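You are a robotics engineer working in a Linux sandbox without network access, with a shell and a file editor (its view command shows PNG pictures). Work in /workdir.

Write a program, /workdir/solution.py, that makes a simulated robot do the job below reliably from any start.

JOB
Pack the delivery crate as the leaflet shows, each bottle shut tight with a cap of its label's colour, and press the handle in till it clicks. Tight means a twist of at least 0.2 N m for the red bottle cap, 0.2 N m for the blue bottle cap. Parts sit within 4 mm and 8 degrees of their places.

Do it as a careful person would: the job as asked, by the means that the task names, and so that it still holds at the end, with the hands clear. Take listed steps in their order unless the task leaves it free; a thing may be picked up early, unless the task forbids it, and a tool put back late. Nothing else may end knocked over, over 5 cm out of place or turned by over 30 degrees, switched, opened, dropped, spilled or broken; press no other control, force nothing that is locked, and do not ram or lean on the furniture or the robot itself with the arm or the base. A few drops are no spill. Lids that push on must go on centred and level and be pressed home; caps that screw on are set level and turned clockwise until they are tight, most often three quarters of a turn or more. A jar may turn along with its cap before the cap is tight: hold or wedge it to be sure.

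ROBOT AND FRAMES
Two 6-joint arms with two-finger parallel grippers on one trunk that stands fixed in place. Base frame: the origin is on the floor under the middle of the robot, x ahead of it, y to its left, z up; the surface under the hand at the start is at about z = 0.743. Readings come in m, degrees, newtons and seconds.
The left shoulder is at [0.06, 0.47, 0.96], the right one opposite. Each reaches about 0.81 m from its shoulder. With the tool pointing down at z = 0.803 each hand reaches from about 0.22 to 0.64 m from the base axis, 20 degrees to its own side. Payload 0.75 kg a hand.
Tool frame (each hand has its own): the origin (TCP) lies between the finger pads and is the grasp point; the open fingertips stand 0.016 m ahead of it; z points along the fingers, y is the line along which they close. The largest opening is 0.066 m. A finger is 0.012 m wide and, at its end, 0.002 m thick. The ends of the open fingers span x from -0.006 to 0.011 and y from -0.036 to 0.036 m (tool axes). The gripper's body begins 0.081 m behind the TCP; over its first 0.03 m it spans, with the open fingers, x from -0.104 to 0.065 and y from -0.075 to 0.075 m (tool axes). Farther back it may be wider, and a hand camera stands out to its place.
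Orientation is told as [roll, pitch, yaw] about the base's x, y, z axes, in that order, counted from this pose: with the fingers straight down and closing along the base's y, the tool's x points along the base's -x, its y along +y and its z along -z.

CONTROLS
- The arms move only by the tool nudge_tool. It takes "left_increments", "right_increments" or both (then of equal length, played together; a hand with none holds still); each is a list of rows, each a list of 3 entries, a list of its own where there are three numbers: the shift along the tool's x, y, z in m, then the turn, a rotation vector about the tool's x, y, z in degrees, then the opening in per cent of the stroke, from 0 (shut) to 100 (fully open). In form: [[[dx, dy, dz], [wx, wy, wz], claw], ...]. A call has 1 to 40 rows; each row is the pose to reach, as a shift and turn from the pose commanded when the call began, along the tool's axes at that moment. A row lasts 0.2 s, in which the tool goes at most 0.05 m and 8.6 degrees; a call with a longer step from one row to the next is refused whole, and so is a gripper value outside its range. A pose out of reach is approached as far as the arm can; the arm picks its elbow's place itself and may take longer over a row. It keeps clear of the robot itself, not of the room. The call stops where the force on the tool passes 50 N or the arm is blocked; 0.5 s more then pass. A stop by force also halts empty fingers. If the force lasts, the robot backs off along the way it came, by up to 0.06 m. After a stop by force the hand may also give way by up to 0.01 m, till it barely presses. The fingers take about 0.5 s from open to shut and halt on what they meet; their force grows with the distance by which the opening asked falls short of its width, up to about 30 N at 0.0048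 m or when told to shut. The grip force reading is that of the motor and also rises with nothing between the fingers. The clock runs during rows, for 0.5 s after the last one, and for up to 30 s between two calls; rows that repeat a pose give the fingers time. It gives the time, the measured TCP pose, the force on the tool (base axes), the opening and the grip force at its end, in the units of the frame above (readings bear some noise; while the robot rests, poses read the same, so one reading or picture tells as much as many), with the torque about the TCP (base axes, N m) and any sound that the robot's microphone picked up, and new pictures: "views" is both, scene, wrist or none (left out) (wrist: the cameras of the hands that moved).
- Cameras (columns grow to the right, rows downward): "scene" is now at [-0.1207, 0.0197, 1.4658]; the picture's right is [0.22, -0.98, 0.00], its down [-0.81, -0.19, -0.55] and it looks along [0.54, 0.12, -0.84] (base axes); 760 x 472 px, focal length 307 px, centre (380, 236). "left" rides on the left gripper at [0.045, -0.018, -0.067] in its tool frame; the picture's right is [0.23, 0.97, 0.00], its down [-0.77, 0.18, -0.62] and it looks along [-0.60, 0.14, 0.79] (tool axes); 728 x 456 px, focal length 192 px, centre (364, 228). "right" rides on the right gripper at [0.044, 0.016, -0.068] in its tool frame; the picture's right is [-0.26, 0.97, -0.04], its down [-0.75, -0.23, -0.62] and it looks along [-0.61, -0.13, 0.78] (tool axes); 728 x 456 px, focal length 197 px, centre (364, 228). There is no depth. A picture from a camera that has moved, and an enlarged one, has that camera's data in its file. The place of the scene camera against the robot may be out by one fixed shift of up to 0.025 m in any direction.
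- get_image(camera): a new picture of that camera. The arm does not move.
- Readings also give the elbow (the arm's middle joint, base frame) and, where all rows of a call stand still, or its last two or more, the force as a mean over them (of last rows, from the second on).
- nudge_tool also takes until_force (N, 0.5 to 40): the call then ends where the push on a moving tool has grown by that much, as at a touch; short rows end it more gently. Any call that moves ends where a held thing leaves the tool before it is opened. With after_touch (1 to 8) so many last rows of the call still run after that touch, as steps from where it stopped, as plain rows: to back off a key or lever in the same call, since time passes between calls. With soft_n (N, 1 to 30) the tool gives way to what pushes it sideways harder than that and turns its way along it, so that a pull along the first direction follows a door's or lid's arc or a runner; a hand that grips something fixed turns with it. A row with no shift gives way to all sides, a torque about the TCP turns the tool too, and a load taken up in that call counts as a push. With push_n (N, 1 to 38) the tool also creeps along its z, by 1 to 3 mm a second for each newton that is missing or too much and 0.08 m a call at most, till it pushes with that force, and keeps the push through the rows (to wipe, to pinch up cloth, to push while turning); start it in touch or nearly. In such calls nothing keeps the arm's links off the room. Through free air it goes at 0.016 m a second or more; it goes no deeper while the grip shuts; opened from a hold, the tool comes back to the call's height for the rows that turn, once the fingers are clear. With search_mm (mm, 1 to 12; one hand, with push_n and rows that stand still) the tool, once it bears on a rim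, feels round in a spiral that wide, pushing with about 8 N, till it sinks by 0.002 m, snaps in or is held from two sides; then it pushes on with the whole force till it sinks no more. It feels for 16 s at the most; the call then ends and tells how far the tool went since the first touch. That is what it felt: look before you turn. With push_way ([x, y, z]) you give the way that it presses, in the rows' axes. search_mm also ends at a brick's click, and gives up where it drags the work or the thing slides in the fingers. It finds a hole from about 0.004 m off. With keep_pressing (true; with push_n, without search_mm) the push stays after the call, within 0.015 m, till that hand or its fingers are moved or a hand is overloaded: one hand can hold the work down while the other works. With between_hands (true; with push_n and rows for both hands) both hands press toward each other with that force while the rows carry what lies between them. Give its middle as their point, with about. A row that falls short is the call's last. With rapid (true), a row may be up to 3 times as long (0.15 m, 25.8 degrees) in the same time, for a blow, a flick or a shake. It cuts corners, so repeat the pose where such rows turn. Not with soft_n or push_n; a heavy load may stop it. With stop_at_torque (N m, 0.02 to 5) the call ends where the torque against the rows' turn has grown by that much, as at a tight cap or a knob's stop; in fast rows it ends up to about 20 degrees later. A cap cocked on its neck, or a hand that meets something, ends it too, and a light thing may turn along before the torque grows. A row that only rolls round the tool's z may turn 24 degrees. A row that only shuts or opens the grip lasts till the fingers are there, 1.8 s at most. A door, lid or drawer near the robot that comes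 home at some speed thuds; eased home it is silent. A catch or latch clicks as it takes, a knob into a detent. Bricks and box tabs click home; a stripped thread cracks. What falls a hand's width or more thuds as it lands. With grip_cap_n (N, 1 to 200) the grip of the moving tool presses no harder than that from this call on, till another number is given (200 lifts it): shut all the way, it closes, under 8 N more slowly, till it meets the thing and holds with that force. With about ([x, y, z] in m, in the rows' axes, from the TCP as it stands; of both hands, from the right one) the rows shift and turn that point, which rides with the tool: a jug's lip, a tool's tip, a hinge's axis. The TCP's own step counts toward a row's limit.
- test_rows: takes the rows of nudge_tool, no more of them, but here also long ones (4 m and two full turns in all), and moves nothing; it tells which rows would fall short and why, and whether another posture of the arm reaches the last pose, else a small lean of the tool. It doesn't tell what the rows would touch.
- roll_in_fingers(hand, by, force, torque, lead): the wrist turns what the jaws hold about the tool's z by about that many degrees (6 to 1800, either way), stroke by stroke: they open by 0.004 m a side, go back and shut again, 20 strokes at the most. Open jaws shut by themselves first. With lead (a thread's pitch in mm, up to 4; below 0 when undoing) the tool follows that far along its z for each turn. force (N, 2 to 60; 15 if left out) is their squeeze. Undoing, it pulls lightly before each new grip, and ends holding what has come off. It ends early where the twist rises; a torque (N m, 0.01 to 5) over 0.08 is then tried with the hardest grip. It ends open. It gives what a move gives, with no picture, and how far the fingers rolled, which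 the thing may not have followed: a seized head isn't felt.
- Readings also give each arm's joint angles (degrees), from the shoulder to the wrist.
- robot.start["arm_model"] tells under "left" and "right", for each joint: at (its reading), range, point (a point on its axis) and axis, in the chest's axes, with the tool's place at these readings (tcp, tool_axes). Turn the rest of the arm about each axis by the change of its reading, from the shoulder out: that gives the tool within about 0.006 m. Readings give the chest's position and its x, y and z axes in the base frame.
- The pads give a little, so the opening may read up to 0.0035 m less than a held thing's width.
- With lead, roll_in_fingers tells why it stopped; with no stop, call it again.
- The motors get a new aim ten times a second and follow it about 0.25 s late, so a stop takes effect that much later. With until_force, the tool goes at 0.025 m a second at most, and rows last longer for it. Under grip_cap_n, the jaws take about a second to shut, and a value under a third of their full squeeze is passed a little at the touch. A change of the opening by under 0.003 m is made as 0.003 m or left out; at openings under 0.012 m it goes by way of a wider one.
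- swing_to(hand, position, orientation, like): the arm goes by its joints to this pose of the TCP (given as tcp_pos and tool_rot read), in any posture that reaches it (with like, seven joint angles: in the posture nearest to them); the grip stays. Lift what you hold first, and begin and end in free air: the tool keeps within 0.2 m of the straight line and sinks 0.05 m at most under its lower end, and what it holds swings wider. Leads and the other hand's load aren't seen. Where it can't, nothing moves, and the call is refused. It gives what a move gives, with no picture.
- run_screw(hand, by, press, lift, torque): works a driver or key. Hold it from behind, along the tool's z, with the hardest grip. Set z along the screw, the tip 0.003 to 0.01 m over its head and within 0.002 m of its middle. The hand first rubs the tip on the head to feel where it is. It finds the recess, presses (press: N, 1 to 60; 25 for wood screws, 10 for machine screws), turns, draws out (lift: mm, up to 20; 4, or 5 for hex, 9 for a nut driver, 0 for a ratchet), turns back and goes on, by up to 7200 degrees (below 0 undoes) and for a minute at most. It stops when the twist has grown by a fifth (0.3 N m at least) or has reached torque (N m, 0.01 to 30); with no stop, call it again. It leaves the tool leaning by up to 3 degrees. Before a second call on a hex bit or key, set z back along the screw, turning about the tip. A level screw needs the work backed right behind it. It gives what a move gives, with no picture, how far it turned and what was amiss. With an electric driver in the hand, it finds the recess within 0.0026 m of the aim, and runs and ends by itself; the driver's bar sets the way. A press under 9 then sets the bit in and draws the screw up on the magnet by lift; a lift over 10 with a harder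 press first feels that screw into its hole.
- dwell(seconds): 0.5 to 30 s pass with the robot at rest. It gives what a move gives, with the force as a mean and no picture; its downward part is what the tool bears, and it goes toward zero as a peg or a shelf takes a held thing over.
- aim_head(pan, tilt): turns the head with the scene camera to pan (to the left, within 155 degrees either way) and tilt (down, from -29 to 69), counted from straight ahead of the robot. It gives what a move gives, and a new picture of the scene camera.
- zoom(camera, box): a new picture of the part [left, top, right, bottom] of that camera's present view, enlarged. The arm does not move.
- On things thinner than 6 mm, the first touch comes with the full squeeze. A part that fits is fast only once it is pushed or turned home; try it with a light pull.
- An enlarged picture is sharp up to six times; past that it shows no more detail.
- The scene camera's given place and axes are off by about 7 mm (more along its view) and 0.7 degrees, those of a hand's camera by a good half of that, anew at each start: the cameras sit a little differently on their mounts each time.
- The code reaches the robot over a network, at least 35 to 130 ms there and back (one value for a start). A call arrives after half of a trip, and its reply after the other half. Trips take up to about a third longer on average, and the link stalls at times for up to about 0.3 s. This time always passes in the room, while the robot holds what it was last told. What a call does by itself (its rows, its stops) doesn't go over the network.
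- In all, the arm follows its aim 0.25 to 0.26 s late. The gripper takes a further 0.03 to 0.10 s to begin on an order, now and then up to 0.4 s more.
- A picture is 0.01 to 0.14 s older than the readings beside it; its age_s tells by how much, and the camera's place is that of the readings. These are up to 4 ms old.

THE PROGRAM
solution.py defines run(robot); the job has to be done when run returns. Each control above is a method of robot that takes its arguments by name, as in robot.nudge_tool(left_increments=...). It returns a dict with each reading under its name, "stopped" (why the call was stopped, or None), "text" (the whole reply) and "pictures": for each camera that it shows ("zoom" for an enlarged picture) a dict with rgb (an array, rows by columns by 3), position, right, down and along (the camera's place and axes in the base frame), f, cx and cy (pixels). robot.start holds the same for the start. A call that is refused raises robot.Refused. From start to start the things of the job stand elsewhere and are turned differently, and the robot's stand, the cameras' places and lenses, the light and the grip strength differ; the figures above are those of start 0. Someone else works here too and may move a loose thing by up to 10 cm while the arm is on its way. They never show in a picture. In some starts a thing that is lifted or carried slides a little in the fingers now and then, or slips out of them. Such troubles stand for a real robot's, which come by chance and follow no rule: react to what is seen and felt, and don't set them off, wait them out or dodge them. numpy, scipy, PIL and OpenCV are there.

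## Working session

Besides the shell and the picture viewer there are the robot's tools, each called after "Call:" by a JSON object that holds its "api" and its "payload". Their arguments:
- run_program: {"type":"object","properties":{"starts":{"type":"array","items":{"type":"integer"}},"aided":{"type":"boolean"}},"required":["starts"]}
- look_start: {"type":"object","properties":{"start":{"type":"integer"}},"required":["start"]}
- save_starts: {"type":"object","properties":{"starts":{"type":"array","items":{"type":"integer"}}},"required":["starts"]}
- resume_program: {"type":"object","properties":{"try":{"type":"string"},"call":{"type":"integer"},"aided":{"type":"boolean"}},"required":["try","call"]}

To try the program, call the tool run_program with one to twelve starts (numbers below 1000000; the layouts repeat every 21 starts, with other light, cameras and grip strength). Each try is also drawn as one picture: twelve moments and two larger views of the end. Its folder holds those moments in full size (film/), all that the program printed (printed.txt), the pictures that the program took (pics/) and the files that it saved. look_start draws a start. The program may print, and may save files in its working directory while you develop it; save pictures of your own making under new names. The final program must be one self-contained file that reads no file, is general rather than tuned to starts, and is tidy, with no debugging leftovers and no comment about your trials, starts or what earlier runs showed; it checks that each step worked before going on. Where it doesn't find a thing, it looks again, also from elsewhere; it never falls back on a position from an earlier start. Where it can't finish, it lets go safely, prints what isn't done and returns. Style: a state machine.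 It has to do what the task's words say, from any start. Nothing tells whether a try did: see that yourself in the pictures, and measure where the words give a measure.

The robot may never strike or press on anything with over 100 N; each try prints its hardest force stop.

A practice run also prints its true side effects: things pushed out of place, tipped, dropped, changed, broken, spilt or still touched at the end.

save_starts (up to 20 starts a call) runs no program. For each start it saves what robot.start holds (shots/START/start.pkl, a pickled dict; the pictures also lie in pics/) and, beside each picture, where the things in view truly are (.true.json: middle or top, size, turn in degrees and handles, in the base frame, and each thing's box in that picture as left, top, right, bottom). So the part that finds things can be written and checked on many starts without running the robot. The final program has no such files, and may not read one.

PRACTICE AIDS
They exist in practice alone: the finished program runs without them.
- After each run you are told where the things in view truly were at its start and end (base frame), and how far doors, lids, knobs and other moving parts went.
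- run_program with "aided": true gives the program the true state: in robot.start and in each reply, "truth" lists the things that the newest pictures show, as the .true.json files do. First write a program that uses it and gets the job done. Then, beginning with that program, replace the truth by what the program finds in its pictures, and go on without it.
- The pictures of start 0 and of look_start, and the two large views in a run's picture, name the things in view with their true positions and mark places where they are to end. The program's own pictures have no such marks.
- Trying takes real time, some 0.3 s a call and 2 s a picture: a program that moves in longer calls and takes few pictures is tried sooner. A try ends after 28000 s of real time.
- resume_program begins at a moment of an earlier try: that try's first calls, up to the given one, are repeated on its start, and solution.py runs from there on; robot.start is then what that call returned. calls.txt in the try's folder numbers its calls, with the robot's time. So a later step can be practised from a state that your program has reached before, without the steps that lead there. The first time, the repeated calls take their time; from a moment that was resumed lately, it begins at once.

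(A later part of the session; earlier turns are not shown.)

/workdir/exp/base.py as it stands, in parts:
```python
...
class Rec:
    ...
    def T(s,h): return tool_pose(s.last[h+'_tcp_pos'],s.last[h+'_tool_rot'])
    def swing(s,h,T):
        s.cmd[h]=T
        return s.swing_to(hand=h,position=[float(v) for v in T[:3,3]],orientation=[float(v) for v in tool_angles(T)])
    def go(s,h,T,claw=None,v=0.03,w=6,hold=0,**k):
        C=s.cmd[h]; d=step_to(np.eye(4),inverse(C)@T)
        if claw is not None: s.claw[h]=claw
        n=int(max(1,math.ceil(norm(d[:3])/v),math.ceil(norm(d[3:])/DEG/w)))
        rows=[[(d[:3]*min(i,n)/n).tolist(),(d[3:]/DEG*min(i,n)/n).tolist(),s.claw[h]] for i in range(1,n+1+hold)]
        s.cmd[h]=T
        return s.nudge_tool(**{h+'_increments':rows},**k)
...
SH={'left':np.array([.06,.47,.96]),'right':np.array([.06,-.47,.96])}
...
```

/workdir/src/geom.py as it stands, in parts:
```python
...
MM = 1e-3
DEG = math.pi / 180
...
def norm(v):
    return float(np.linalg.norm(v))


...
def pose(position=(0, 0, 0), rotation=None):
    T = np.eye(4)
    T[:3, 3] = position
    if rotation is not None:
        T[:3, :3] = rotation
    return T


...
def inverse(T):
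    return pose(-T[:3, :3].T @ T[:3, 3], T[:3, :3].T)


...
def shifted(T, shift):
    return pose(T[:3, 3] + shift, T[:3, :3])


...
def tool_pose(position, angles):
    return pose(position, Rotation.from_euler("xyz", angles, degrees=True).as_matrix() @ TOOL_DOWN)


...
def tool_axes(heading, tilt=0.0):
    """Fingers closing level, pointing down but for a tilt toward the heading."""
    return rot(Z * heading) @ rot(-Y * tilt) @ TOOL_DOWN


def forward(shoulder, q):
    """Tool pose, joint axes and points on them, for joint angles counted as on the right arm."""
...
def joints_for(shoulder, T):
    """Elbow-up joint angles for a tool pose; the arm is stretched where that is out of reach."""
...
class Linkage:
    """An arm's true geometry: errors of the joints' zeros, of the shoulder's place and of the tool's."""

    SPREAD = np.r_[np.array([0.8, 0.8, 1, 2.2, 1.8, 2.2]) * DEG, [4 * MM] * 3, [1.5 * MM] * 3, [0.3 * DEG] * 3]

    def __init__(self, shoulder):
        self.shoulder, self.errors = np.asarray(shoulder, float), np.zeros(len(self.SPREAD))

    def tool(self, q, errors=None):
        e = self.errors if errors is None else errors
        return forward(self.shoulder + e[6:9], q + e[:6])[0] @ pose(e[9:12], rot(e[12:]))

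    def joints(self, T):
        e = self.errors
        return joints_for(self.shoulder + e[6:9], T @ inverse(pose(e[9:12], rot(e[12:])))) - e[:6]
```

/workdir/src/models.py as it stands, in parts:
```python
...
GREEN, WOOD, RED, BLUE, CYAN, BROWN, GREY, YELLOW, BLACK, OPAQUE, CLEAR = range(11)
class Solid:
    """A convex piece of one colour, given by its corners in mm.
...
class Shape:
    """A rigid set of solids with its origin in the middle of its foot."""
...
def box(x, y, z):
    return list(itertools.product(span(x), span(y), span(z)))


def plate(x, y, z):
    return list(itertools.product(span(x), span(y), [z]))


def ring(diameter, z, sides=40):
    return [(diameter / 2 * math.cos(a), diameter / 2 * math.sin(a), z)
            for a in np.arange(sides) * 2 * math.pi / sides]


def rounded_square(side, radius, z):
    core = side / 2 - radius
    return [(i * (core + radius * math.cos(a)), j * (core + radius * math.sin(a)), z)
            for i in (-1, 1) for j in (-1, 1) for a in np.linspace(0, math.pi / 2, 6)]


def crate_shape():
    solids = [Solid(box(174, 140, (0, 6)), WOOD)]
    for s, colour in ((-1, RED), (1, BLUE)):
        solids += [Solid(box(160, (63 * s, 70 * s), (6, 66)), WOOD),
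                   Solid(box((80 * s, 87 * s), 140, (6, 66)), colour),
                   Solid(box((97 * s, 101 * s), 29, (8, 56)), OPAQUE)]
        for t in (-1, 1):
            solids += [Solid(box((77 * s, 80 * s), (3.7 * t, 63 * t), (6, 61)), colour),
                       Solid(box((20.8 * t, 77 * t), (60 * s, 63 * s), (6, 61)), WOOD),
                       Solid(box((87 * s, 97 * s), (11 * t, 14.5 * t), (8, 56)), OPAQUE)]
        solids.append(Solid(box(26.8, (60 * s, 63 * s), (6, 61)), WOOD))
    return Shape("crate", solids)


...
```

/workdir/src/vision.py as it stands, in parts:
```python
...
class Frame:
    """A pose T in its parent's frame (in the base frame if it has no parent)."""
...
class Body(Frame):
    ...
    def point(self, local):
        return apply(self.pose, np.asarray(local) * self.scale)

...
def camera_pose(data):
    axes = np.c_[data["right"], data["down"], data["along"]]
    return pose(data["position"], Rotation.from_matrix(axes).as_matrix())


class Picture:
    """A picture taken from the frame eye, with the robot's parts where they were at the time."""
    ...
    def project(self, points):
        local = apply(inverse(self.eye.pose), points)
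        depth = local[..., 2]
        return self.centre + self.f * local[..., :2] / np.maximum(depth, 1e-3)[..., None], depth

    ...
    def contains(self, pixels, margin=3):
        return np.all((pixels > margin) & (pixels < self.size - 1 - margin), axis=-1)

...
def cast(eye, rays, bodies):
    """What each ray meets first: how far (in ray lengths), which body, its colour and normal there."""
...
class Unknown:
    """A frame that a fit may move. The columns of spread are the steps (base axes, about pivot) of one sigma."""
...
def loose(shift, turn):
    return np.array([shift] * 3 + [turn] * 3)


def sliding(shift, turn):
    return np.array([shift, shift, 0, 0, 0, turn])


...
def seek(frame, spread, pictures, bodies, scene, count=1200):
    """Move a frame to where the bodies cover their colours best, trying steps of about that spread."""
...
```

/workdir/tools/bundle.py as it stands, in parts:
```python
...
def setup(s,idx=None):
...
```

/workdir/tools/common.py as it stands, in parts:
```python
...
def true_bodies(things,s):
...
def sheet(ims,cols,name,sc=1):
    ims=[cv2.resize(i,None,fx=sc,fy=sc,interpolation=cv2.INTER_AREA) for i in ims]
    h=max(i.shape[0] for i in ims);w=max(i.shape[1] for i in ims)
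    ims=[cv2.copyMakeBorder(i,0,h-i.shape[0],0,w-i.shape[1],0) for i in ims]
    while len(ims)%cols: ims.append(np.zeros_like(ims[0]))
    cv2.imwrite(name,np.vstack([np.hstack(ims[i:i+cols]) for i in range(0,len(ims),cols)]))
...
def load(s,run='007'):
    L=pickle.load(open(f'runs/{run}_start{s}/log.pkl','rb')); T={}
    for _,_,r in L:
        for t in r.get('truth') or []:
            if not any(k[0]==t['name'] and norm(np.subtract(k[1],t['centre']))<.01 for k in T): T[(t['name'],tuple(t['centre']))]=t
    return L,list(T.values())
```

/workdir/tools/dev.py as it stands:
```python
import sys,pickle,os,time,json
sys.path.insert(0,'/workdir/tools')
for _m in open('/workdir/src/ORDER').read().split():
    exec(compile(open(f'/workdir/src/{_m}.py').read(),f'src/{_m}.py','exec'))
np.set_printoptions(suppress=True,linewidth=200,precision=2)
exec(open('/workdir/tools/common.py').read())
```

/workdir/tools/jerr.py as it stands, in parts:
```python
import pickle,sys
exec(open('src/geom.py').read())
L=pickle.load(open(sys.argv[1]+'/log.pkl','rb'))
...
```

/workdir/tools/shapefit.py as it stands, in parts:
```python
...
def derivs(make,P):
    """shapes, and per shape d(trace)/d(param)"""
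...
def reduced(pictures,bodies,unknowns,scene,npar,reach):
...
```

```bash
cd /workdir && cat > tools/t9.py <<'EOF'
from bundle import *
P=dict(cL=87,cW=70,cH=66,cf=6,cLi=80,cWi=63,lx=77,ly=60,lz=59,lz2=61,g=3.7,g1=13.4,g2=20.8,
 dL=78.9,dt=3,dH=48,dHt=50,dtt=1,dS=61.9,s1=13.4,s2=20.8,sz=25,ss=3.7,ssz=25,
 tx=40,ty=52,tz=6,ti=4,to=12,tH=20,
 ix=26.7,iy=12.7,iz=86,ixt=24,iyt=10,izt=89,
 bs=26.5,br=5,ls=27,l0=57,l1=93,b0=1,
 kd=35.5,kh=16.7,kdt=35.5, hi=88,ho=96,hw=10,hl=174.5,h0=0,hz=163,hd=18)
def make(P):
    globals().update(P)
    solids = [Solid(box(2*cL, 2*cW, (0, cf)), WOOD)]
    for s, colour in ((-1, RED), (1, BLUE)):
        solids += [Solid(box(2*cLi, (cWi * s, cW * s), (cf, cH)), WOOD), Solid(box((cLi * s, cL * s), 2*cW, (cf, cH)), colour),
                   Solid(box((97 * s, 101 * s), 29, (8, 56)), OPAQUE)]
        for t in (-1, 1):
            solids += [Solid(box((lx * s, cLi * s), (g * t, cWi * t), (cf, lz))+plate((cLi*s,cLi*s),(g*t,cWi*t),lz2), colour),
                       Solid(box((g2 * t, lx * t), (ly * s, cWi * s), (cf, lz))+plate((g2*t,lx*t),(cWi*s,cWi*s),lz2), WOOD),
                       Solid(box((87 * s, 97 * s), (11 * t, 14.5 * t), (8, 56)), OPAQUE)]
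        solids.append(Solid(box(2*g1, (ly * s, cWi * s), (cf, lz))+plate(2*g1,(cWi*s,cWi*s),lz2), WOOD))
    o={'crate':Shape("crate", solids)}
    top=lambda x,z: Solid(box(x,2*dt,(z,dH))+plate(x,2*dtt,dHt),WOOD)
    o['long divider']=Shape("long divider", [Solid(box(2*dL, 2*dt, (0, sz)), WOOD), top(2*s1,sz)]+[top((s2*s,dL*s),sz) for s in (-1, 1)])
    o['short divider']=Shape("short divider", [top(2*dS,ssz)]+ [Solid(box((ss * s, dS * s), 2*dt, (0, ssz)), WOOD) for s in (-1, 1)])
    o['stand']=Shape("stand", [Solid(box(2*tx, 2*ty, (0, tz)), WOOD)]+ [Solid(box(2*tx, (y + ti * s, y + to * s), (tz, tH)), WOOD) for y in (-40, 0, 40) for s in (-1, 1)])
    o['ice pack']=Shape("ice pack", [Solid(box(2*ix, 2*iy, (0, iz))+plate(2*ixt,2*iyt,izt), CYAN), Solid(ring(12, 89, 12) + ring(12, 96, 12), OPAQUE)])
    body=lambda z0,z1,h: rounded_square(2*h,br,z0)+rounded_square(2*h,br,z1)
    for n,label,drink in (('red',RED,BLACK),('blue',BLUE,WOOD)):
        o[n+' bottle']=Shape(n+' bottle',[Solid(body(b0,l0,bs),drink),Solid(body(l0,l1,ls),label),Solid(body(l1, 98,bs) + ring(49, 110) + ring(31, 120), drink, traced=False)])
        o[n+' cap']=Shape(n+' cap',[Solid(ring(kd,0)+ring(kdt,kh),label)])
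    o['handle']=Shape('handle',[Solid(box((hi * s, ho * s), 2*hw, (h0, hl)), WOOD) for s in (-1, 1)]+[Solid([(x, y, hz + z) for x in (-hi, hi) for y, z, _ in ring(hd, 0, 24)],BROWN)])
    return o
def step(a):
    s,P,reach=a; Linkage.SPREAD[6:12]=8*MM
    L,B,pics,U=setup(s); S=derivs(make,P); U[2].spread=.002
    for b in B: b.shape=S[b.shape.name]
    fit(pics,B,U,B,(4,2,1),150)
    return reduced(pics,B,U,B,len(P),reach)
if __name__=='__main__':
  if os.path.exists('tmp/shape.pkl'): P.update(pickle.load(open('tmp/shape.pkl','rb')))
  for reach in map(float,sys.argv[2:]):
    R=Pool(2).map(step,[(s,P,reach) for s in eval(sys.argv[1])])
    N=sum(r[0] for r in R)+np.eye(len(P))*1; d=np.linalg.solve(N,sum(r[1] for r in R))
    for k,v in zip(P,d): P[k]+=float(np.clip(v*1.3,-2,2))
    print(' '.join('%s %.2f'%(k,np.average(*np.array(sum([r[2].get(k,[]) for r in R],[])).T[:1],weights=np.array(sum([r[2].get(k,[]) for r in R],[]))[:,1])) for k in R[0][2]),'maxstep',abs(d).max().round(2))
  print(' '.join('%s=%.1f'%(k,v) for k,v in P.items())); pickle.dump(P,open('tmp/shape.pkl','wb'))
EOF
export OMP_NUM_THREADS=1 OPENBLAS_NUM_THREADS=1; time python3 tools/t9.py "[0,1,3,4,8,10,13,18]" 3 3 2 2 1.5 1.5 1 1
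```

```text
ice pack 0.91 red bottle 0.48 red cap 0.97 crate 0.69 long divider 0.83 short divider 0.75 stand 0.89 blue bottle 0.61 handle 0.85 blue cap 0.96 maxstep 2.36
ice pack 0.91 red bottle 0.64 red cap 0.97 crate 0.85 long divider 0.82 short divider 0.78 stand 0.90 blue bottle 0.71 handle 0.89 blue cap 0.96 maxstep 1.73
ice pack 0.91 red bottle 0.65 red cap 0.97 crate 0.89 long divider 0.92 short divider 0.91 stand 0.89 blue bottle 0.72 handle 0.90 blue cap 0.96 maxstep 0.44
ice pack 0.91 red bottle 0.65 red cap 0.97 crate 0.89 long divider 0.93 short divider 0.92 stand 0.89 blue bottle 0.70 handle 0.90 blue cap 0.96 maxstep 0.19
ice pack 0.91 red bottle 0.64 red cap 0.97 crate 0.88 long divider 0.93 short divider 0.92 stand 0.89 blue bottle 0.69 handle 0.90 blue cap 0.96 maxstep 0.17
ice pack 0.91 red bottle 0.64 red cap 0.97 crate 0.88 long divider 0.93 short divider 0.92 stand 0.89 blue bottle 0.68 handle 0.90 blue cap 0.96 maxstep 0.12
ice pack 0.91 red bottle 0.64 red cap 0.97 crate 0.88 long divider 0.93 short divider 0.92 stand 0.89 blue bottle 0.68 handle 0.90 blue cap 0.96 maxstep 0.1
ice pack 0.91 red bottle 0.64 red cap 0.97 crate 0.88 long divider 0.93 short divider 0.92 stand 0.89 blue bottle 0.68 handle 0.90 blue cap 0.96 maxstep 0.12
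cL=86.8 cW=69.8 cH=64.1 cf=9.7 cLi=79.9 cWi=61.6 lx=75.8 ly=58.5 lz=63.7 lz2=63.6 g=3.3 g1=13.7 g2=20.1 dL=78.8 dt=3.0 dH=47.1 dHt=47.7 dtt=3.2 dS=61.8 s1=13.5 s2=20.5 sz=23.2 ss=3.4 ssz=23.7 tx=39.9 ty=51.8 tz=4.8 ti=3.8 to=11.5 tH=18.5 ix=26.8 iy=12.8 iz=85.4 ixt=23.9 iyt=10.0 izt=89.0 bs=25.5 br=8.3 ls=26.8 l0=54.8 l1=91.9 b0=3.3 kd=35.2 kh=15.7 kdt=35.5 hi=87.4 ho=96.2 hw=9.5 hl=174.3 h0=1.6 hz=161.5 hd=19.7
real	6m47.486s
user	13m27.074s
sys	0m2.251s
```

```bash
cd /workdir && cat > tools/t10.py <<'EOF'
from t9 import *
import t9
P.update(pickle.load(open('tmp/shape.pkl','rb'))); S=make(P)
L,T=load(0,'006'); B=true_bodies(T,SCALES[0]); st=L[0][2]; ims={}
if len(sys.argv)<3:
  for b in B: b.shape=S[b.shape.name]
for h,i,zs in (('left',23,(24,25)),('left',28,(29,)),('left',44,(45,)),('right',55,(57,)),('right',59,(60,))):
    v=[v for v in V if v['s']==0 and v['h']==h][0]; r=L[i][2]
    hand=Frame(camera_pose(r['pictures'][h])@inverse(v['M'])); F=[Body(FINGERS[k],pose([0,k*r[h+'_grip_width']/2,0]),hand) for k in(-1,1)]; eye=Frame(v['mount'],hand)
    pic=Picture(r['pictures'][h],eye,v['gains'],F); seek(hand,loose(8*MM,3*DEG),[pic],B,B)
    Zs=[Picture(L[z][2]['pictures']['zoom'],eye,v['gains'],F) for z in zs]
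    fit([pic]+Zs,B,[Unknown(hand,loose(15*MM,3*DEG))]+[Unknown(b,sliding(.0003,.3*DEG)) for b in B],B,(6,4,2,1,1))
    for z,p in zip(zs,Zs):
        im=np.clip(p.rgb*170/p.level,0,255).astype(np.uint8)[...,::-1].copy()
        for b in B:
            for so in b.shape.solids:
                for a_,b_,n1,n2 in so.edges:
                    pts=b.point(a_+np.linspace(0,1,max(2,int(norm(b_-a_)/MM*1.2)))[:,None]*(b_-a_)); e=eye.pose[:3,3]; px,dep=p.project(pts); ok=p.contains(px)&(dep>0)
                    f1,f2=((e-pts[0])@(b.pose[:3,:3]@n)>0 for n in (n1,n2))
                    if not ok.any() or not (f1!=f2 or (f1 and n1@n2<.9)): continue
                    ok[ok]=cast(e,pts[ok]-e,B+F)[0]>.995
                    for q in px[ok].round().astype(int): im[q[1],q[0]]=(0,255,0)
        ims[z]=im
sheet(list(ims.values()),2,sys.argv[1],1.15)
EOF
python3 tools/t10.py tmp/o5.png
```

```text
(no output)
```

View /workdir/tmp/o5.png

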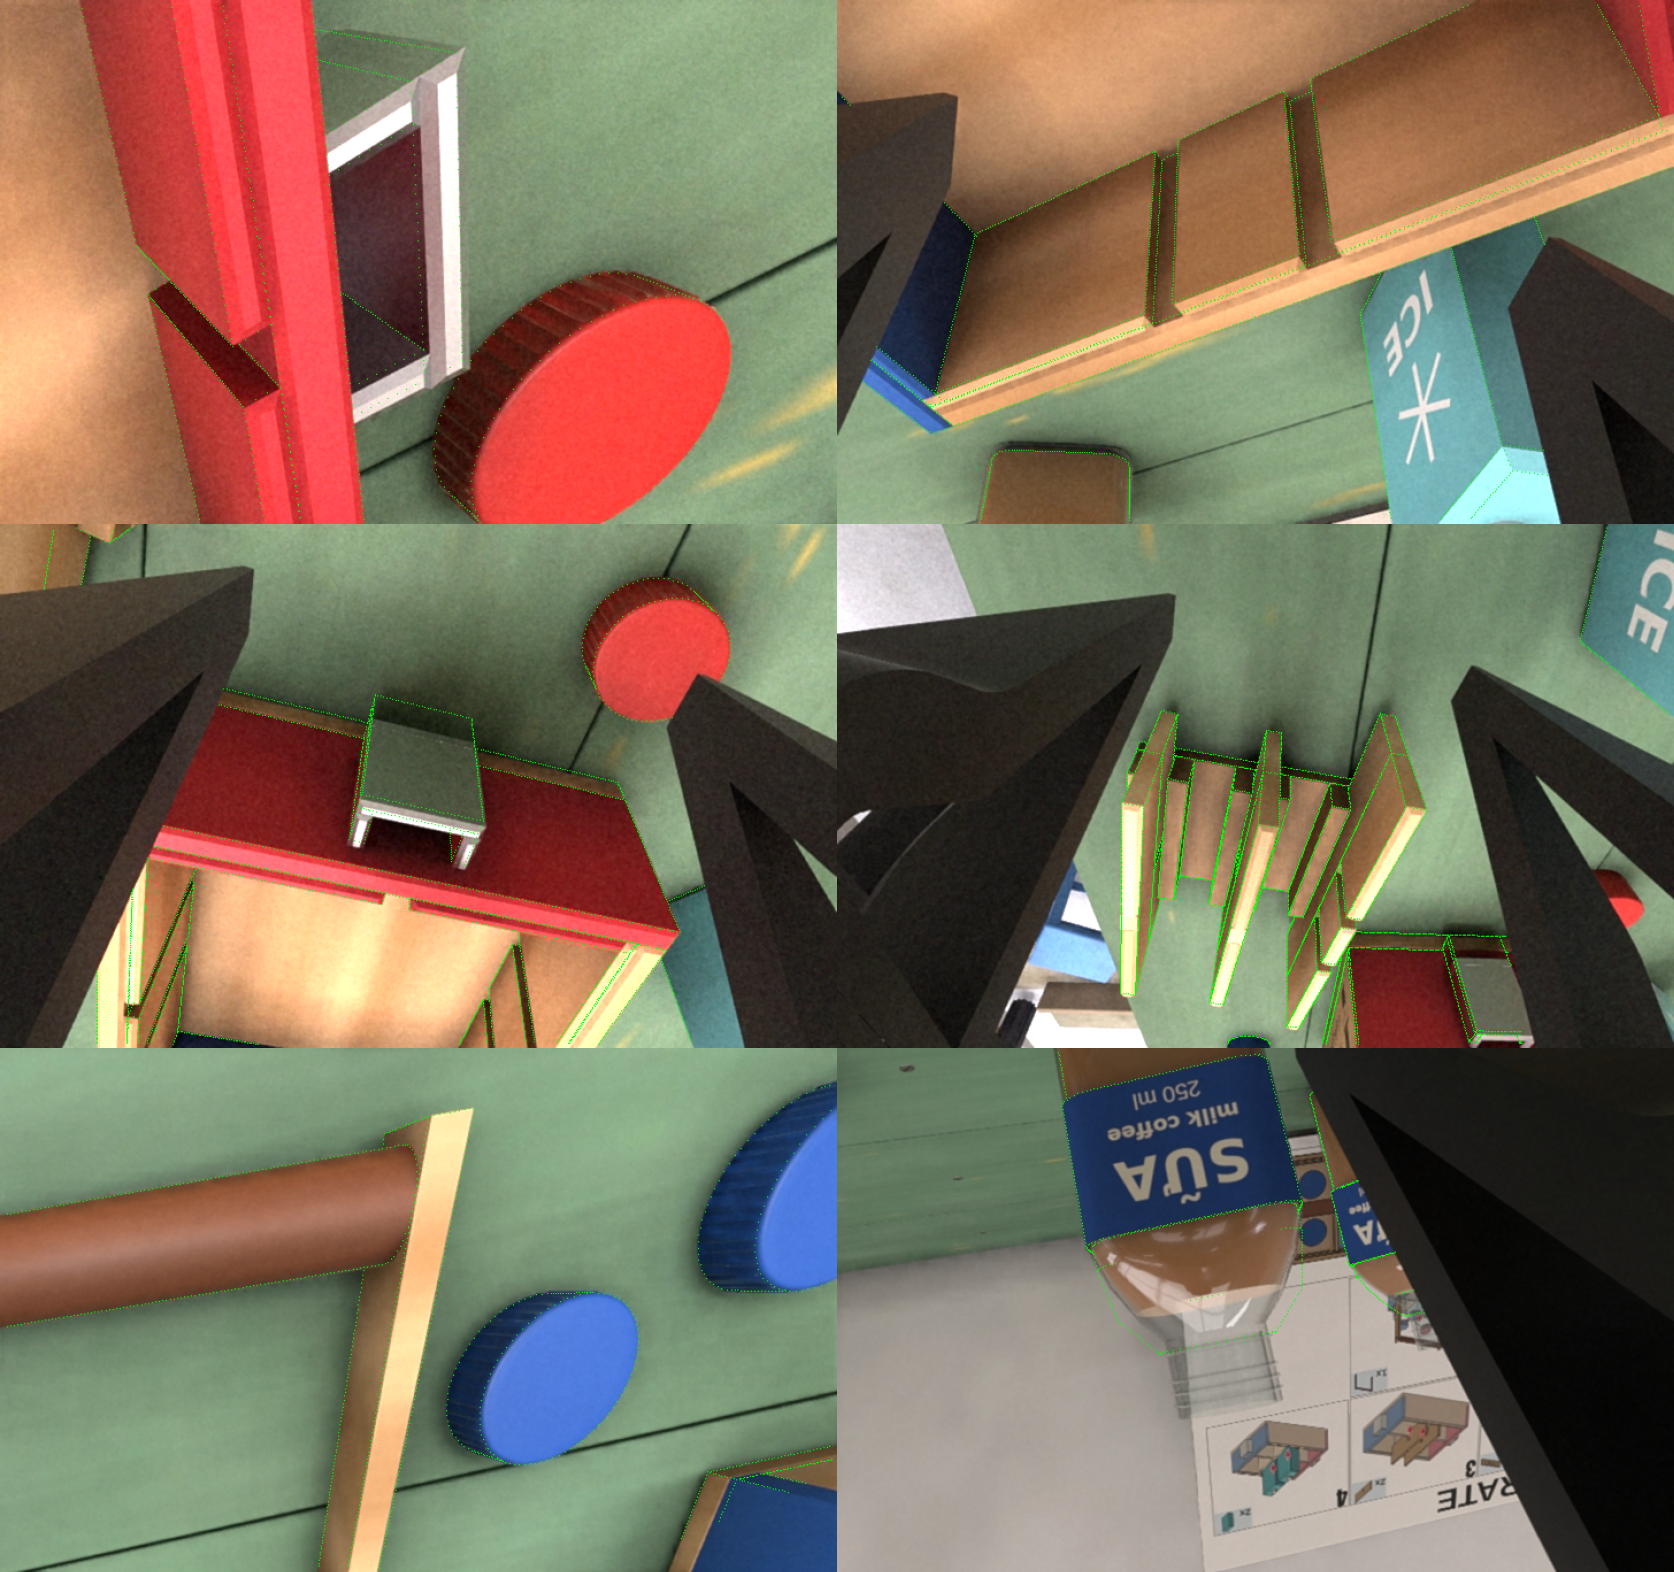

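```bash
cd /workdir && python3 - <<'EOF'
s=open('src/models.py').read()
a=s.index('def crate_shape'); b=s.index('PALM =')
s=s[:a]+'''FLOOR, RIM = 10, 64.2


def crate_shape():
    wall = (FLOOR, RIM)
    solids = [Solid(box(173.8, 139.8, (0, FLOOR)), WOOD)]
    for s, colour in ((-1, RED), (1, BLUE)):
        solids += [Solid(box(159.6, (62.3 * s, 69.9 * s), wall), WOOD),
                   Solid(box(27.2, (58.5 * s, 62.3 * s), wall), WOOD),
                   Solid(box((79.8 * s, 86.9 * s), 139.8, wall), colour),
                   Solid(box((97 * s, 101 * s), 29, (24, 57)), OPAQUE)]
        for t in (-1, 1):
            solids += [Solid(box((75.8 * s, 79.8 * s), (3.4 * t, 62.3 * t), wall), colour),
                       Solid(box((20.3 * t, 75.8 * t), (58.5 * s, 62.3 * s), wall), WOOD),
                       Solid(box((86.9 * s, 97 * s), (10.6 * t, 14.5 * t), (24, 57)), OPAQUE)]
    return Shape("crate", solids)


def bottle_shape(name, label, drink):
    def body(side, *heights):
        return [corner for z in heights for corner in rounded_square(side, 8.3, z)]

    return Shape(name, [Solid(body(51, 3.5, 55), drink), Solid(body(53.7, 55, 92.1), label),
                        Solid(body(52, 92.1) + ring(47, 107, 16) + ring(36, 115, 16), drink, traced=False),
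                        Solid(body(53.7, 0, 55), CLEAR),
                        Solid(ring(30, 115, 16) + ring(30, 137.7, 16), CLEAR)], symmetry=4)


def cap_shape(name, colour):
    return Shape(name, [Solid(ring(35.4, 0) + ring(35.4, 16.1), colour)], symmetry=0)


def handle_shape():
    bar = [(x, y, 161.3 + z) for x in (-87.6, 87.6) for y, z, _ in ring(19.7, 0, 24)]
    legs = [Solid(box((87.6 * s, 96.1 * s), 19.6, (0.6, 174)), WOOD) for s in (-1, 1)]
    return Shape("handle", legs + [Solid(bar, BROWN)], symmetry=2)


def finger_shape(s):
    """The finger on the side s of the tool's y, with the jaws shut."""
    tip = plate((-1.8, 8.0), (0.1 * s, 1.7 * s), 16)
    waist = plate((-17.7, 16.9), (4.5 * s, 21.6 * s), -28.6)
    root = plate((-27.6, 34.4), (5 * s, 30 * s), -52)
    return Shape("finger", [Solid(tip + waist, BLACK), Solid(waist + root, OPAQUE),
                            Solid(root + plate((-30, 29), (6 * s, 30 * s), -84), OPAQUE)])


CRATE = crate_shape()
LONG_DIVIDER = Shape("long divider", [Solid(box(157.6, 6, (0, 23.7)), WOOD), Solid(box(27.1, 6, (23.7, 48)), WOOD)]
                     + [Solid(box((20.4 * s, 78.8 * s), 6, (23.7, 48)), WOOD) for s in (-1, 1)], symmetry=2)
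SHORT_DIVIDER = Shape("short divider", [Solid(box(123.6, 6, (24.1, 48)), WOOD)]
                      + [Solid(box((3.4 * s, 61.8 * s), 6, (0, 24.1)), WOOD) for s in (-1, 1)], symmetry=2)
STAND = Shape("stand", [Solid(box(80, 103.6, (0, 5.5)), WOOD)]
              + [Solid(box(80, (y + 3.8 * s, y + 11.6 * s), (5.5, 18.8)), WOOD) for y in (-40, 0, 40) for s in (-1, 1)],
              symmetry=2)
ICE_PACK = Shape("ice pack", [Solid(box(53.6, 25.6, (0, 85.7)) + plate(47.8, 20, 89.3), CYAN),
                              Solid(ring(12, 89.3, 12) + ring(12, 96, 12), OPAQUE)], symmetry=2)
BOTTLE = {RED: bottle_shape("red bottle", RED, BLACK), BLUE: bottle_shape("blue bottle", BLUE, WOOD)}
CAP = {RED: cap_shape("red cap", RED), BLUE: cap_shape("blue cap", BLUE)}
HANDLE = handle_shape()
FINGERS = {s: finger_shape(s) for s in (-1, 1)}
'''+s[b:]
open('src/models.py','w').write(s)
s=open('src/geom.py').read()
s=s.replace("SPREAD = np.r_[np.array([0.8, 0.8, 1, 2.2, 1.8, 2.2]) * DEG, [4 * MM] * 3, [1.5 * MM] * 3, [0.3 * DEG] * 3]","SPREAD = np.r_[np.array([0.8, 0.4, 0.4, 2.2, 2, 2.2]) * DEG, np.array([7, 2.5, 1.5, 0.7, 0.7, 1]) * MM, [0.3 * DEG] * 3]")
open('src/geom.py','w').write(s)
EOF
cat > exp/e4.py <<'EOF'

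import os
def main(R):
    print('cpus',os.cpu_count(),os.getcwd(),os.uname().nodename)
    park={'left':pose([0.27,0.50,1.08],tool_axes(0)),'right':pose([0.27,-0.47,1.08],tool_axes(0))}
    R.swing('right',park['right'])
    h='left'
    T=pose([0.42,0.10,0.95],tool_axes(-30*DEG)); R.swing(h,T); q0=joints_for(SH[h],T)
    def goq(dq,hold=1,**k):
        R.go(h,forward(SH[h],q0+np.array(dq)*DEG)[0],hold=hold,**k)
    amp=np.array([1.0,1.8,1.4,1,1,1])
    for a in [1,.8,.6,.4,.3,.2,.1,0,-.1,-.2,-.25,-.3,-.35,-.4,-.6,-1,-.8,-.6,-.4,-.3,-.2,-.1,0,.1,.2,.25,.3,.35,.4,.6,1]:
        goq(amp*a)
    R.dwell(seconds=1); R.dwell(seconds=3)
    for v in (0.04,0.01,0.002):
        for a in (-2,0,2,0): goq(amp*a,v=v,w=v*150)
    R.dwell(seconds=1); R.dwell(seconds=3)
    rng=np.random.default_rng(1)
    for h in ('left','right'):
      for i in range(8):
        az=rng.uniform(-60,-10)*DEG*(1 if h=='left' else -1); r=[.3,.38,.45,.5,.54,.5,.6,.66][i]
        T=pose(SH[h]+[r*math.cos(az),r*math.sin(az),0.0],tool_axes(az+rng.uniform(-1,1)*(i<5),[0,0,0,0,0,30,30,45][i]*DEG)); R.swing(h,T); q0=joints_for(SH[h],T)
        for a in (-1.5,0,1.5,0): goq(amp*a,v=.004,w=.6)
      R.swing(h,park[h])
EOF
cat src/geom.py exp/base.py exp/e4.py > solution.py; hostname
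```

```text
bash: hostname: command not found
```

Call:
{"api": "run_program", "payload": {"starts": [0,9,4], "aided": true}}

```text
start 0: the program ran to its end; ended at 317 s after 131 calls; force stops 0; side effects: none; picture: runs/009_start0/film.png
truly, at the start (base frame, m): long divider middle [0.394, 0.232, 0.775], turned -102.0 degrees; short divider middle [0.354, 0.241, 0.775], turned 78.0 degrees; ice pack middle [0.482, 0.37, 0.792], turned -169.0 degrees; short divider middle [0.314, 0.249, 0.775], turned -102.0 degrees; ice pack middle [0.618, 0.081, 0.792], turned -132.0 degrees; black coffee bottle middle [0.655, 0.202, 0.814], turned -157.0 degrees; black coffee bottle middle [0.603, 0.273, 0.814], turned -136.0 degrees; milk coffee bottle middle [0.663, -0.086, 0.814], turned 57.0 degrees; milk coffee bottle middle [0.534, -0.224, 0.814], turned 103.0 degrees; red bottle cap middle [0.541, 0.193, 0.752], turned -50.0 degrees; red bottle cap middle [0.357, 0.447, 0.752], turned -148.0 degrees; blue bottle cap middle [0.37, -0.092, 0.752], turned -2.0 degrees; blue bottle cap middle [0.345, -0.036, 0.752], turned -106.0 degrees; carrying handle middle [0.393, -0.231, 0.754], turned -95.0 degrees; delivery crate middle [0.481, 0.056, 0.777], turned -91.0 degrees; slotted stand middle [0.354, 0.241, 0.754], turned -102.0 degrees
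truly, at the end (base frame, m): long divider middle [0.394, 0.232, 0.775], turned -102.0 degrees; short divider middle [0.354, 0.241, 0.775], turned 78.0 degrees; ice pack middle [0.482, 0.37, 0.792], turned -169.0 degrees; short divider middle [0.314, 0.249, 0.775], turned -102.0 degrees; ice pack middle [0.618, 0.081, 0.792], turned -132.0 degrees; black coffee bottle middle [0.655, 0.202, 0.814], turned -157.0 degrees; black coffee bottle middle [0.603, 0.273, 0.814], turned -136.0 degrees; milk coffee bottle middle [0.663, -0.086, 0.814], turned 57.0 degrees; milk coffee bottle middle [0.534, -0.224, 0.814], turned 103.0 degrees; red bottle cap middle [0.541, 0.193, 0.752], turned -50.0 degrees; red bottle cap middle [0.357, 0.447, 0.752], turned -148.0 degrees; blue bottle cap middle [0.37, -0.092, 0.752], turned -2.0 degrees; blue bottle cap middle [0.345, -0.036, 0.752], turned -106.0 degrees; carrying handle middle [0.393, -0.231, 0.754], turned -95.0 degrees; blue drip filter middle [0.316, -0.397, 0.773], turned -96.0 degrees; gold filter lid middle [0.33, -0.493, 0.758], turned -96.0 degrees
cpus 2 /workdir/runs/009_start0 vm
real 137.55905556678772

start 9: the program ran to its end; ended at 310 s after 131 calls; force stops 0; side effects: none; picture: runs/009_start9/film.png
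truly, at the start (base frame, m): long divider middle [0.508, 0.28, 0.779], turned 110.0 degrees; short divider middle [0.486, 0.264, 0.779], turned 110.0 degrees; ice pack middle [0.616, -0.28, 0.796], turned 140.0 degrees; short divider middle [0.43, 0.252, 0.779], turned 110.0 degrees; ice pack middle [0.677, 0.131, 0.796], turned 12.0 degrees; black coffee bottle middle [0.633, 0.331, 0.818], turned -135.0 degrees; black coffee bottle middle [0.544, -0.205, 0.818], turned 70.0 degrees; milk coffee bottle middle [0.638, -0.018, 0.818], turned 159.0 degrees; milk coffee bottle middle [0.508, -0.352, 0.818], turned -94.0 degrees; red bottle cap middle [0.598, -0.133, 0.755], turned -120.0 degrees; red bottle cap middle [0.338, 0.014, 0.755], turned -139.0 degrees; blue bottle cap middle [0.326, -0.109, 0.755], turned 119.0 degrees; blue bottle cap middle [0.341, 0.094, 0.755], turned -101.0 degrees; carrying handle middle [0.377, -0.265, 0.757], turned -95.0 degrees; slotted stand middle [0.469, 0.266, 0.757], turned -70.0 degrees; delivery crate middle [0.494, 0.051, 0.781], turned -113.0 degrees
truly, at the end (base frame, m): long divider middle [0.508, 0.28, 0.779], turned 110.0 degrees; short divider middle [0.486, 0.264, 0.779], turned 110.0 degrees; ice pack middle [0.616, -0.28, 0.796], turned 140.0 degrees; short divider middle [0.43, 0.252, 0.779], turned 110.0 degrees; ice pack middle [0.677, 0.131, 0.796], turned 12.0 degrees; black coffee bottle middle [0.633, 0.331, 0.818], turned -135.0 degrees; black coffee bottle middle [0.544, -0.205, 0.818], turned 70.0 degrees; milk coffee bottle middle [0.638, -0.018, 0.818], turned 159.0 degrees; milk coffee bottle middle [0.508, -0.352, 0.818], turned -94.0 degrees; red bottle cap middle [0.598, -0.133, 0.755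], turned -120.0 degrees; red bottle cap middle [0.338, 0.014, 0.755], turned -139.0 degrees; blue bottle cap middle [0.326, -0.109, 0.755], turned 119.0 degrees; blue bottle cap middle [0.341, 0.094, 0.755], turned -101.0 degrees; carrying handle middle [0.377, -0.265, 0.757], turned -95.0 degrees; blue drip filter middle [0.281, -0.432, 0.775], turned -113.0 degrees; gold filter lid middle [0.289, -0.523, 0.761], turned -60.0 degrees
cpus 2 /workdir/runs/009_start9 vm
real 133.3817195892334

start 4: the program ran to its end; ended at 308 s after 131 calls; force stops 0; side effects: none; picture: runs/009_start4/film.png
truly, at the start (base frame, m): long divider middle [0.424, 0.323, 0.76], turned 70.0 degrees; short divider middle [0.388, 0.336, 0.76], turned 70.0 degrees; ice pack middle [0.502, 0.262, 0.776], turned 41.0 degrees; short divider middle [0.352, 0.349, 0.76], turned 70.0 degrees; ice pack middle [0.284, 0.052, 0.776], turned -94.0 degrees; black coffee bottle middle [0.608, 0.093, 0.796], turned -150.0 degrees; black coffee bottle middle [0.565, -0.094, 0.796], turned -27.0 degrees; milk coffee bottle middle [0.545, -0.251, 0.796], turned -129.0 degrees; milk coffee bottle middle [0.51, 0.376, 0.796], turned -178.0 degrees; red bottle cap middle [0.303, 0.003, 0.739], turned 6.0 degrees; red bottle cap middle [0.348, 0.098, 0.739], turned -20.0 degrees; blue bottle cap middle [0.358, 0.236, 0.739], turned -92.0 degrees; blue bottle cap middle [0.55, -0.017, 0.739], turned -2.0 degrees; carrying handle middle [0.383, -0.224, 0.74], turned -97.0 degrees; slotted stand middle [0.388, 0.336, 0.74], turned -110.0 degrees; delivery crate middle [0.463, 0.086, 0.762], turned -113.0 degrees
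truly, at the end (base frame, m): long divider middle [0.424, 0.323, 0.76], turned 70.0 degrees; short divider middle [0.388, 0.336, 0.76], turned 70.0 degrees; ice pack middle [0.502, 0.262, 0.776], turned 41.0 degrees; short divider middle [0.352, 0.349, 0.76], turned 70.0 degrees; ice pack middle [0.284, 0.052, 0.776], turned -94.0 degrees; black coffee bottle middle [0.608, 0.093, 0.796], turned -150.0 degrees; black coffee bottle middle [0.565, -0.094, 0.796], turned -27.0 degrees; milk coffee bottle middle [0.545, -0.251, 0.796], turned -129.0 degrees; milk coffee bottle middle [0.51, 0.376, 0.796], turned -178.0 degrees; red bottle cap middle [0.303, 0.003, 0.739], turned 6.0 degrees; red bottle cap middle [0.348, 0.098, 0.739], turned -20.0 degrees; blue bottle cap middle [0.358, 0.236, 0.739], turned -92.0 degrees; blue bottle cap middle [0.55, -0.017, 0.739], turned -2.0 degrees; carrying handle middle [0.383, -0.224, 0.74], turned -97.0 degrees; gold filter lid middle [0.266, -0.471, 0.745], turned -88.0 degrees; blue drip filter middle [0.259, -0.371, 0.758], turned -85.0 degrees
cpus 2 /workdir/runs/009_start4 vm
real 132.90383219718933
```

```bash
cd /workdir; python3 -c "import matplotlib" ; cat > tools/t11.py <<'EOF'
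from dev import *
np.set_printoptions(precision=2,floatmode='fixed',sign=' ')
L,_=load(0,'009'); h='left'; q0=None
for i,(n,k,r) in enumerate(L[2:51]):
    c=joints_for(SH[h],r['cmd'][h]); q=joints_for(SH[h],tool_pose(r[h+'_tcp_pos'],r[h+'_tool_rot']))
    if q0 is None: q0=c; print(q0/DEG)
    print(n[:2],'%5.1f'%r['time'],'%5.2f'%((c-q0)[0]/DEG),(q-q0)/DEG,(c-q)/DEG,r[h+'_ft_force'])
EOF
python3 tools/t11.py
```

```text
[-45.78  33.96  60.94   0.00  85.10 -15.78]
sw   4.2  0.00 [ 0.12  0.46  0.99  0.13  0.26 -0.39] [-0.12 -0.46 -0.99 -0.13 -0.26  0.39] [-3.6, 3.4, -0.9]
nu   5.2  1.00 [ 0.70  2.35  1.54  1.00  0.84  0.57] [ 0.30 -0.55 -0.14 -0.00  0.16  0.43] [0.4, -0.5, 1.2]
nu   6.3  0.80 [ 0.72  2.35  1.55  0.93  1.11  0.71] [ 0.08 -0.91 -0.43 -0.13 -0.31  0.09] [-2.9, 2.8, 0.0]
nu   7.3  0.60 [ 0.68  2.31  1.62  0.74  0.62  0.67] [-0.08 -1.23 -0.78 -0.14 -0.02 -0.07] [-0.4, -0.4, -0.6]
nu   8.3  0.40 [ 0.69  2.39  1.42  0.40  0.44  0.60] [-0.29 -1.67 -0.86 -0.00 -0.04 -0.20] [0.0, -0.4, -0.7]
nu   9.3  0.30 [ 0.67  2.25  1.65  0.36  0.13  0.57] [-0.37 -1.71 -1.23 -0.06  0.17 -0.27] [-0.6, 0.8, -1.1]
nu  10.3  0.20 [ 0.60  2.35  0.86  0.33  0.51  0.41] [-0.40 -1.99 -0.58 -0.13 -0.31 -0.21] [-0.4, 1.8, -0.7]
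nu  11.3  0.10 [ 0.48  2.21  0.86  0.06  0.06  0.19] [-0.38 -2.03 -0.72  0.04  0.04 -0.09] [1.9, -0.5, -2.1]
nu  12.3  0.00 [ 0.34  2.21  0.35  0.05  0.57  0.06] [-0.34 -2.21 -0.35 -0.05 -0.57 -0.06] [0.3, 1.1, -2.4]
nu  13.4 -0.10 [ 0.37  1.97  0.32 -0.20  0.25  0.10] [-0.47 -2.15 -0.46  0.10 -0.35 -0.20] [2.3, -0.5, -1.9]
nu  14.4 -0.20 [ 0.21  1.68  0.26 -0.35  0.03  0.05] [-0.41 -2.04 -0.54  0.15 -0.23 -0.25] [2.5, -3.5, 0.6]
nu  15.4 -0.25 [ 0.19  1.63  0.21 -0.40 -0.09  0.03] [-0.44 -2.08 -0.56  0.15 -0.16 -0.28] [1.7, -2.0, -1.3]
nu  16.4 -0.30 [ 0.12  1.55  0.23 -0.33  0.10 -0.05] [-0.42 -2.09 -0.65  0.03 -0.40 -0.25] [0.5, 1.0, -1.0]
nu  17.4 -0.35 [ 0.09  1.49  0.05 -0.51 -0.13 -0.16] [-0.44 -2.12 -0.54  0.16 -0.22 -0.19] [2.2, -2.1, -0.2]
nu  18.4 -0.40 [ 0.09  1.44  0.03 -0.51 -0.05 -0.16] [-0.49 -2.16 -0.59  0.11 -0.35 -0.24] [1.3, 0.4, -2.0]
nu  19.5 -0.60 [-0.32  0.83 -0.04 -0.50 -0.52 -0.48] [-0.28 -1.91 -0.80 -0.10 -0.08 -0.12] [2.0, -1.7, -1.2]
nu  20.5 -1.00 [-0.73  0.29 -0.38 -0.73 -0.97 -0.86] [-0.27 -2.09 -1.02 -0.27 -0.03 -0.14] [0.0, -0.5, -1.1]
nu  21.5 -0.80 [-0.75  0.28 -0.45 -0.76 -0.78 -0.87] [-0.05 -1.72 -0.67 -0.04 -0.02  0.07] [1.6, -1.4, -0.8]
nu  22.5 -0.60 [-0.75  0.28 -0.23 -0.76 -1.01 -0.88] [ 0.15 -1.36 -0.61  0.16  0.41  0.28] [3.4, -3.3, 0.6]
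nu  23.5 -0.40 [-0.73  0.27  0.17 -0.33 -0.75 -0.80] [ 0.33 -0.99 -0.73 -0.07  0.35  0.40] [0.5, 0.3, 0.0]
nu  24.5 -0.30 [-0.63  0.34  0.01 -0.36 -0.56 -0.59] [ 0.33 -0.88 -0.43  0.06  0.26  0.29] [1.2, -0.8, 0.4]
nu  25.5 -0.20 [-0.59  0.34  0.06 -0.32 -0.39 -0.46] [ 0.39 -0.70 -0.34  0.12  0.19  0.26] [0.7, -0.4, 0.1]
nu  26.6 -0.10 [-0.49  0.33  0.52 -0.24 -0.40 -0.27] [ 0.39 -0.51 -0.66  0.14  0.30  0.17] [0.8, -1.6, 1.2]
nu  27.6  0.00 [-0.32  0.29  0.62 -0.17 -0.34 -0.10] [ 0.32 -0.29 -0.62  0.17  0.34  0.10] [0.6, -0.4, 1.6]
nu  28.6  0.10 [-0.31  0.39  0.74  0.14 -0.15 -0.02] [ 0.41 -0.21 -0.60 -0.04  0.25  0.12] [-1.9, 0.7, 0.3]
nu  29.6  0.20 [-0.13  0.93  0.88  0.14  0.31  0.17] [ 0.33 -0.57 -0.60  0.06 -0.11  0.03] [-2.5, 3.1, -1.2]
nu  30.7  0.25 [-0.07  0.89  0.98  0.19  0.05  0.23] [ 0.32 -0.44 -0.63  0.06  0.20  0.02] [-1.4, 0.4, 0.9]
nu  31.7  0.30 [ 0.07  0.88  1.11  0.10 -0.09  0.36] [ 0.23 -0.34 -0.69  0.20  0.39 -0.06] [1.4, -1.2, 1.1]
nu  32.8  0.35 [ 0.04  0.90  1.09  0.20 -0.07  0.33] [ 0.31 -0.27 -0.60  0.15  0.42  0.02] [0.7, -1.2, 1.0]
nu  33.8  0.40 [ 0.06  1.27  1.20  0.52  0.17  0.33] [ 0.34 -0.55 -0.64 -0.12  0.23  0.07] [-1.4, 0.9, -0.8]
nu  34.8  0.60 [ 0.30  1.62  1.21  0.52  0.53  0.28] [ 0.30 -0.54 -0.37  0.08  0.07  0.32] [0.6, -0.6, 1.2]
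nu  35.8  1.00 [ 0.71  1.85  2.18  0.94  0.57  0.68] [ 0.29 -0.05 -0.78  0.06  0.43  0.32] [0.6, -1.7, 1.5]
dw  37.4  1.00 [ 0.72  1.83  2.21  0.94  0.56  0.69] [ 0.28 -0.03 -0.81  0.06  0.44  0.31] [-0.6, 0.2, 1.5]
dw  41.0  1.00 [ 0.72  1.84  2.22  0.94  0.54  0.69] [ 0.28 -0.04 -0.82  0.06  0.46  0.31] [0.1, -0.4, 1.7]
nu  42.4 -2.00 [-1.65 -2.01 -1.23 -1.95 -2.21 -1.66] [-0.35 -1.59 -1.57 -0.05  0.21 -0.34] [0.3, 0.6, -1.0]
nu  43.6  0.00 [-0.09  0.13  0.78 -0.12 -0.11 -0.08] [ 0.09 -0.13 -0.78  0.12  0.11  0.08] [-1.0, 1.3, 0.4]
nu  44.8  2.00 [ 1.83  3.36  3.84  1.88  1.41  1.75] [ 0.17  0.24 -1.04  0.12  0.59  0.25] [-0.1, -0.2, 1.6]
nu  46.0  0.00 [ 0.42  2.33 -0.04 -0.05  0.91  0.45] [-0.42 -2.33  0.04  0.05 -0.91 -0.45] [-0.8, 0.0, -1.5]
nu  48.0 -2.00 [-1.61 -1.44 -2.18 -1.97 -1.41 -1.75] [-0.39 -2.16 -0.62 -0.03 -0.59 -0.25] [0.3, -0.3, -1.4]
nu  50.0  0.00 [-0.28  0.34  0.46 -0.04 -0.30  0.03] [ 0.28 -0.34 -0.46  0.04  0.30 -0.03] [-0.3, 0.1, 0.6]
nu  52.0  2.00 [ 1.56  4.16  2.91  1.78  1.83  1.61] [ 0.44 -0.56 -0.11  0.22  0.17  0.39] [0.3, -0.9, 0.8]
nu  54.0  0.00 [ 0.24  1.80  1.55  0.04 -0.12  0.26] [-0.24 -1.80 -1.55 -0.04  0.12 -0.26] [1.2, 0.7, -3.0]
nu  60.6 -2.00 [-1.74 -1.73 -1.94 -1.91 -1.87 -1.76] [-0.26 -1.87 -0.86 -0.09 -0.13 -0.24] [2.8, -2.2, -0.7]
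nu  67.2  0.00 [-0.21  0.21  0.59 -0.04 -0.28 -0.00] [ 0.21 -0.21 -0.59  0.04  0.28  0.00] [0.5, -1.1, 1.5]
nu  73.9  2.00 [ 1.76  4.04  3.22  1.75  1.92  1.92] [ 0.24 -0.44 -0.42  0.25  0.08  0.08] [-1.4, -0.1, 0.5]
nu  80.5  0.00 [ 0.34  1.85  0.91  0.07 -0.04  0.05] [-0.34 -1.85 -0.91 -0.07  0.04 -0.05] [2.6, -2.4, -0.3]
dw  82.1  0.00 [ 0.34  1.85  0.91  0.07 -0.04  0.05] [-0.34 -1.85 -0.91 -0.07  0.04 -0.05] [2.5, -1.7, -0.7]
dw  85.7  0.00 [ 0.34  1.85  0.91  0.07 -0.04  0.05] [-0.34 -1.85 -0.91 -0.07  0.04 -0.05] [2.0, -3.0, -0.8]
sw  87.7 11.38 [ 10.97 -40.49  57.35  -0.06 -15.66 -35.40] [ 0.41 -1.18  0.03  0.06 -0.06 -0.43] [3.0, -2.9, -0.4]Traceback (most recent call last):
  File "<string>", line 1, in <module>
    import matplotlib
ModuleNotFoundError: No module named 'matplotlib'
```

```bash
cd /workdir && cat > exp/e5.py <<'EOF'

def main(R):
    park={'left':pose([0.27,0.50,1.08],tool_axes(0)),'right':pose([0.27,-0.47,1.08],tool_axes(0))}
    R.swing('right',park['right'])
    h='left'
    T=pose([0.42,0.10,0.95],tool_axes(-45*DEG)); R.swing(h,T); q0=joints_for(SH[h],T)
    for i in range(5): R.go(h,T,hold=1)
    for i in range(14): R.go(h,shifted(T,-Z*i*.001),hold=1)
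    for i in range(3): R.go(h,shifted(T,-Z*13*.001),hold=1)
    for i in range(8): R.go(h,shifted(T,-Z*(13+i*.2)*.001),hold=1)
    for i in range(8): R.go(h,shifted(T,-Z*(15+i)*.001),hold=6)
    for i in range(8): R.go(h,shifted(T,-Z*(23+i)*.001),v=.0002,hold=0)
    for i in range(8): R.swing(h,shifted(T,-Z*(31+i)*.001))
EOF
cat src/geom.py exp/base.py exp/e5.py > solution.py; cat > tools/t11.py <<'EOF'
from dev import *
np.set_printoptions(precision=2,floatmode='fixed',sign=' ')
L,_=load(int(sys.argv[2]),sys.argv[1]); h='left'; q0=None
for i,(n,k,r) in enumerate(L[2:]):
    T=tool_pose(r[h+'_tcp_pos'],r[h+'_tool_rot']); c=joints_for(SH[h],r['cmd'][h]); q=joints_for(SH[h],T)
    if q0 is None: q0=c; T0=r['cmd'][h]
    print(n[:2],'%5.1f'%r['time'],((inverse(T0)@r['cmd'][h])[2,3]/MM).round(1),((inverse(T0)@T)[:3,3]/MM).round(1).tolist(),((c-q)/DEG)[[0,1,2,4]])
EOF
```

```text
(no output)
```

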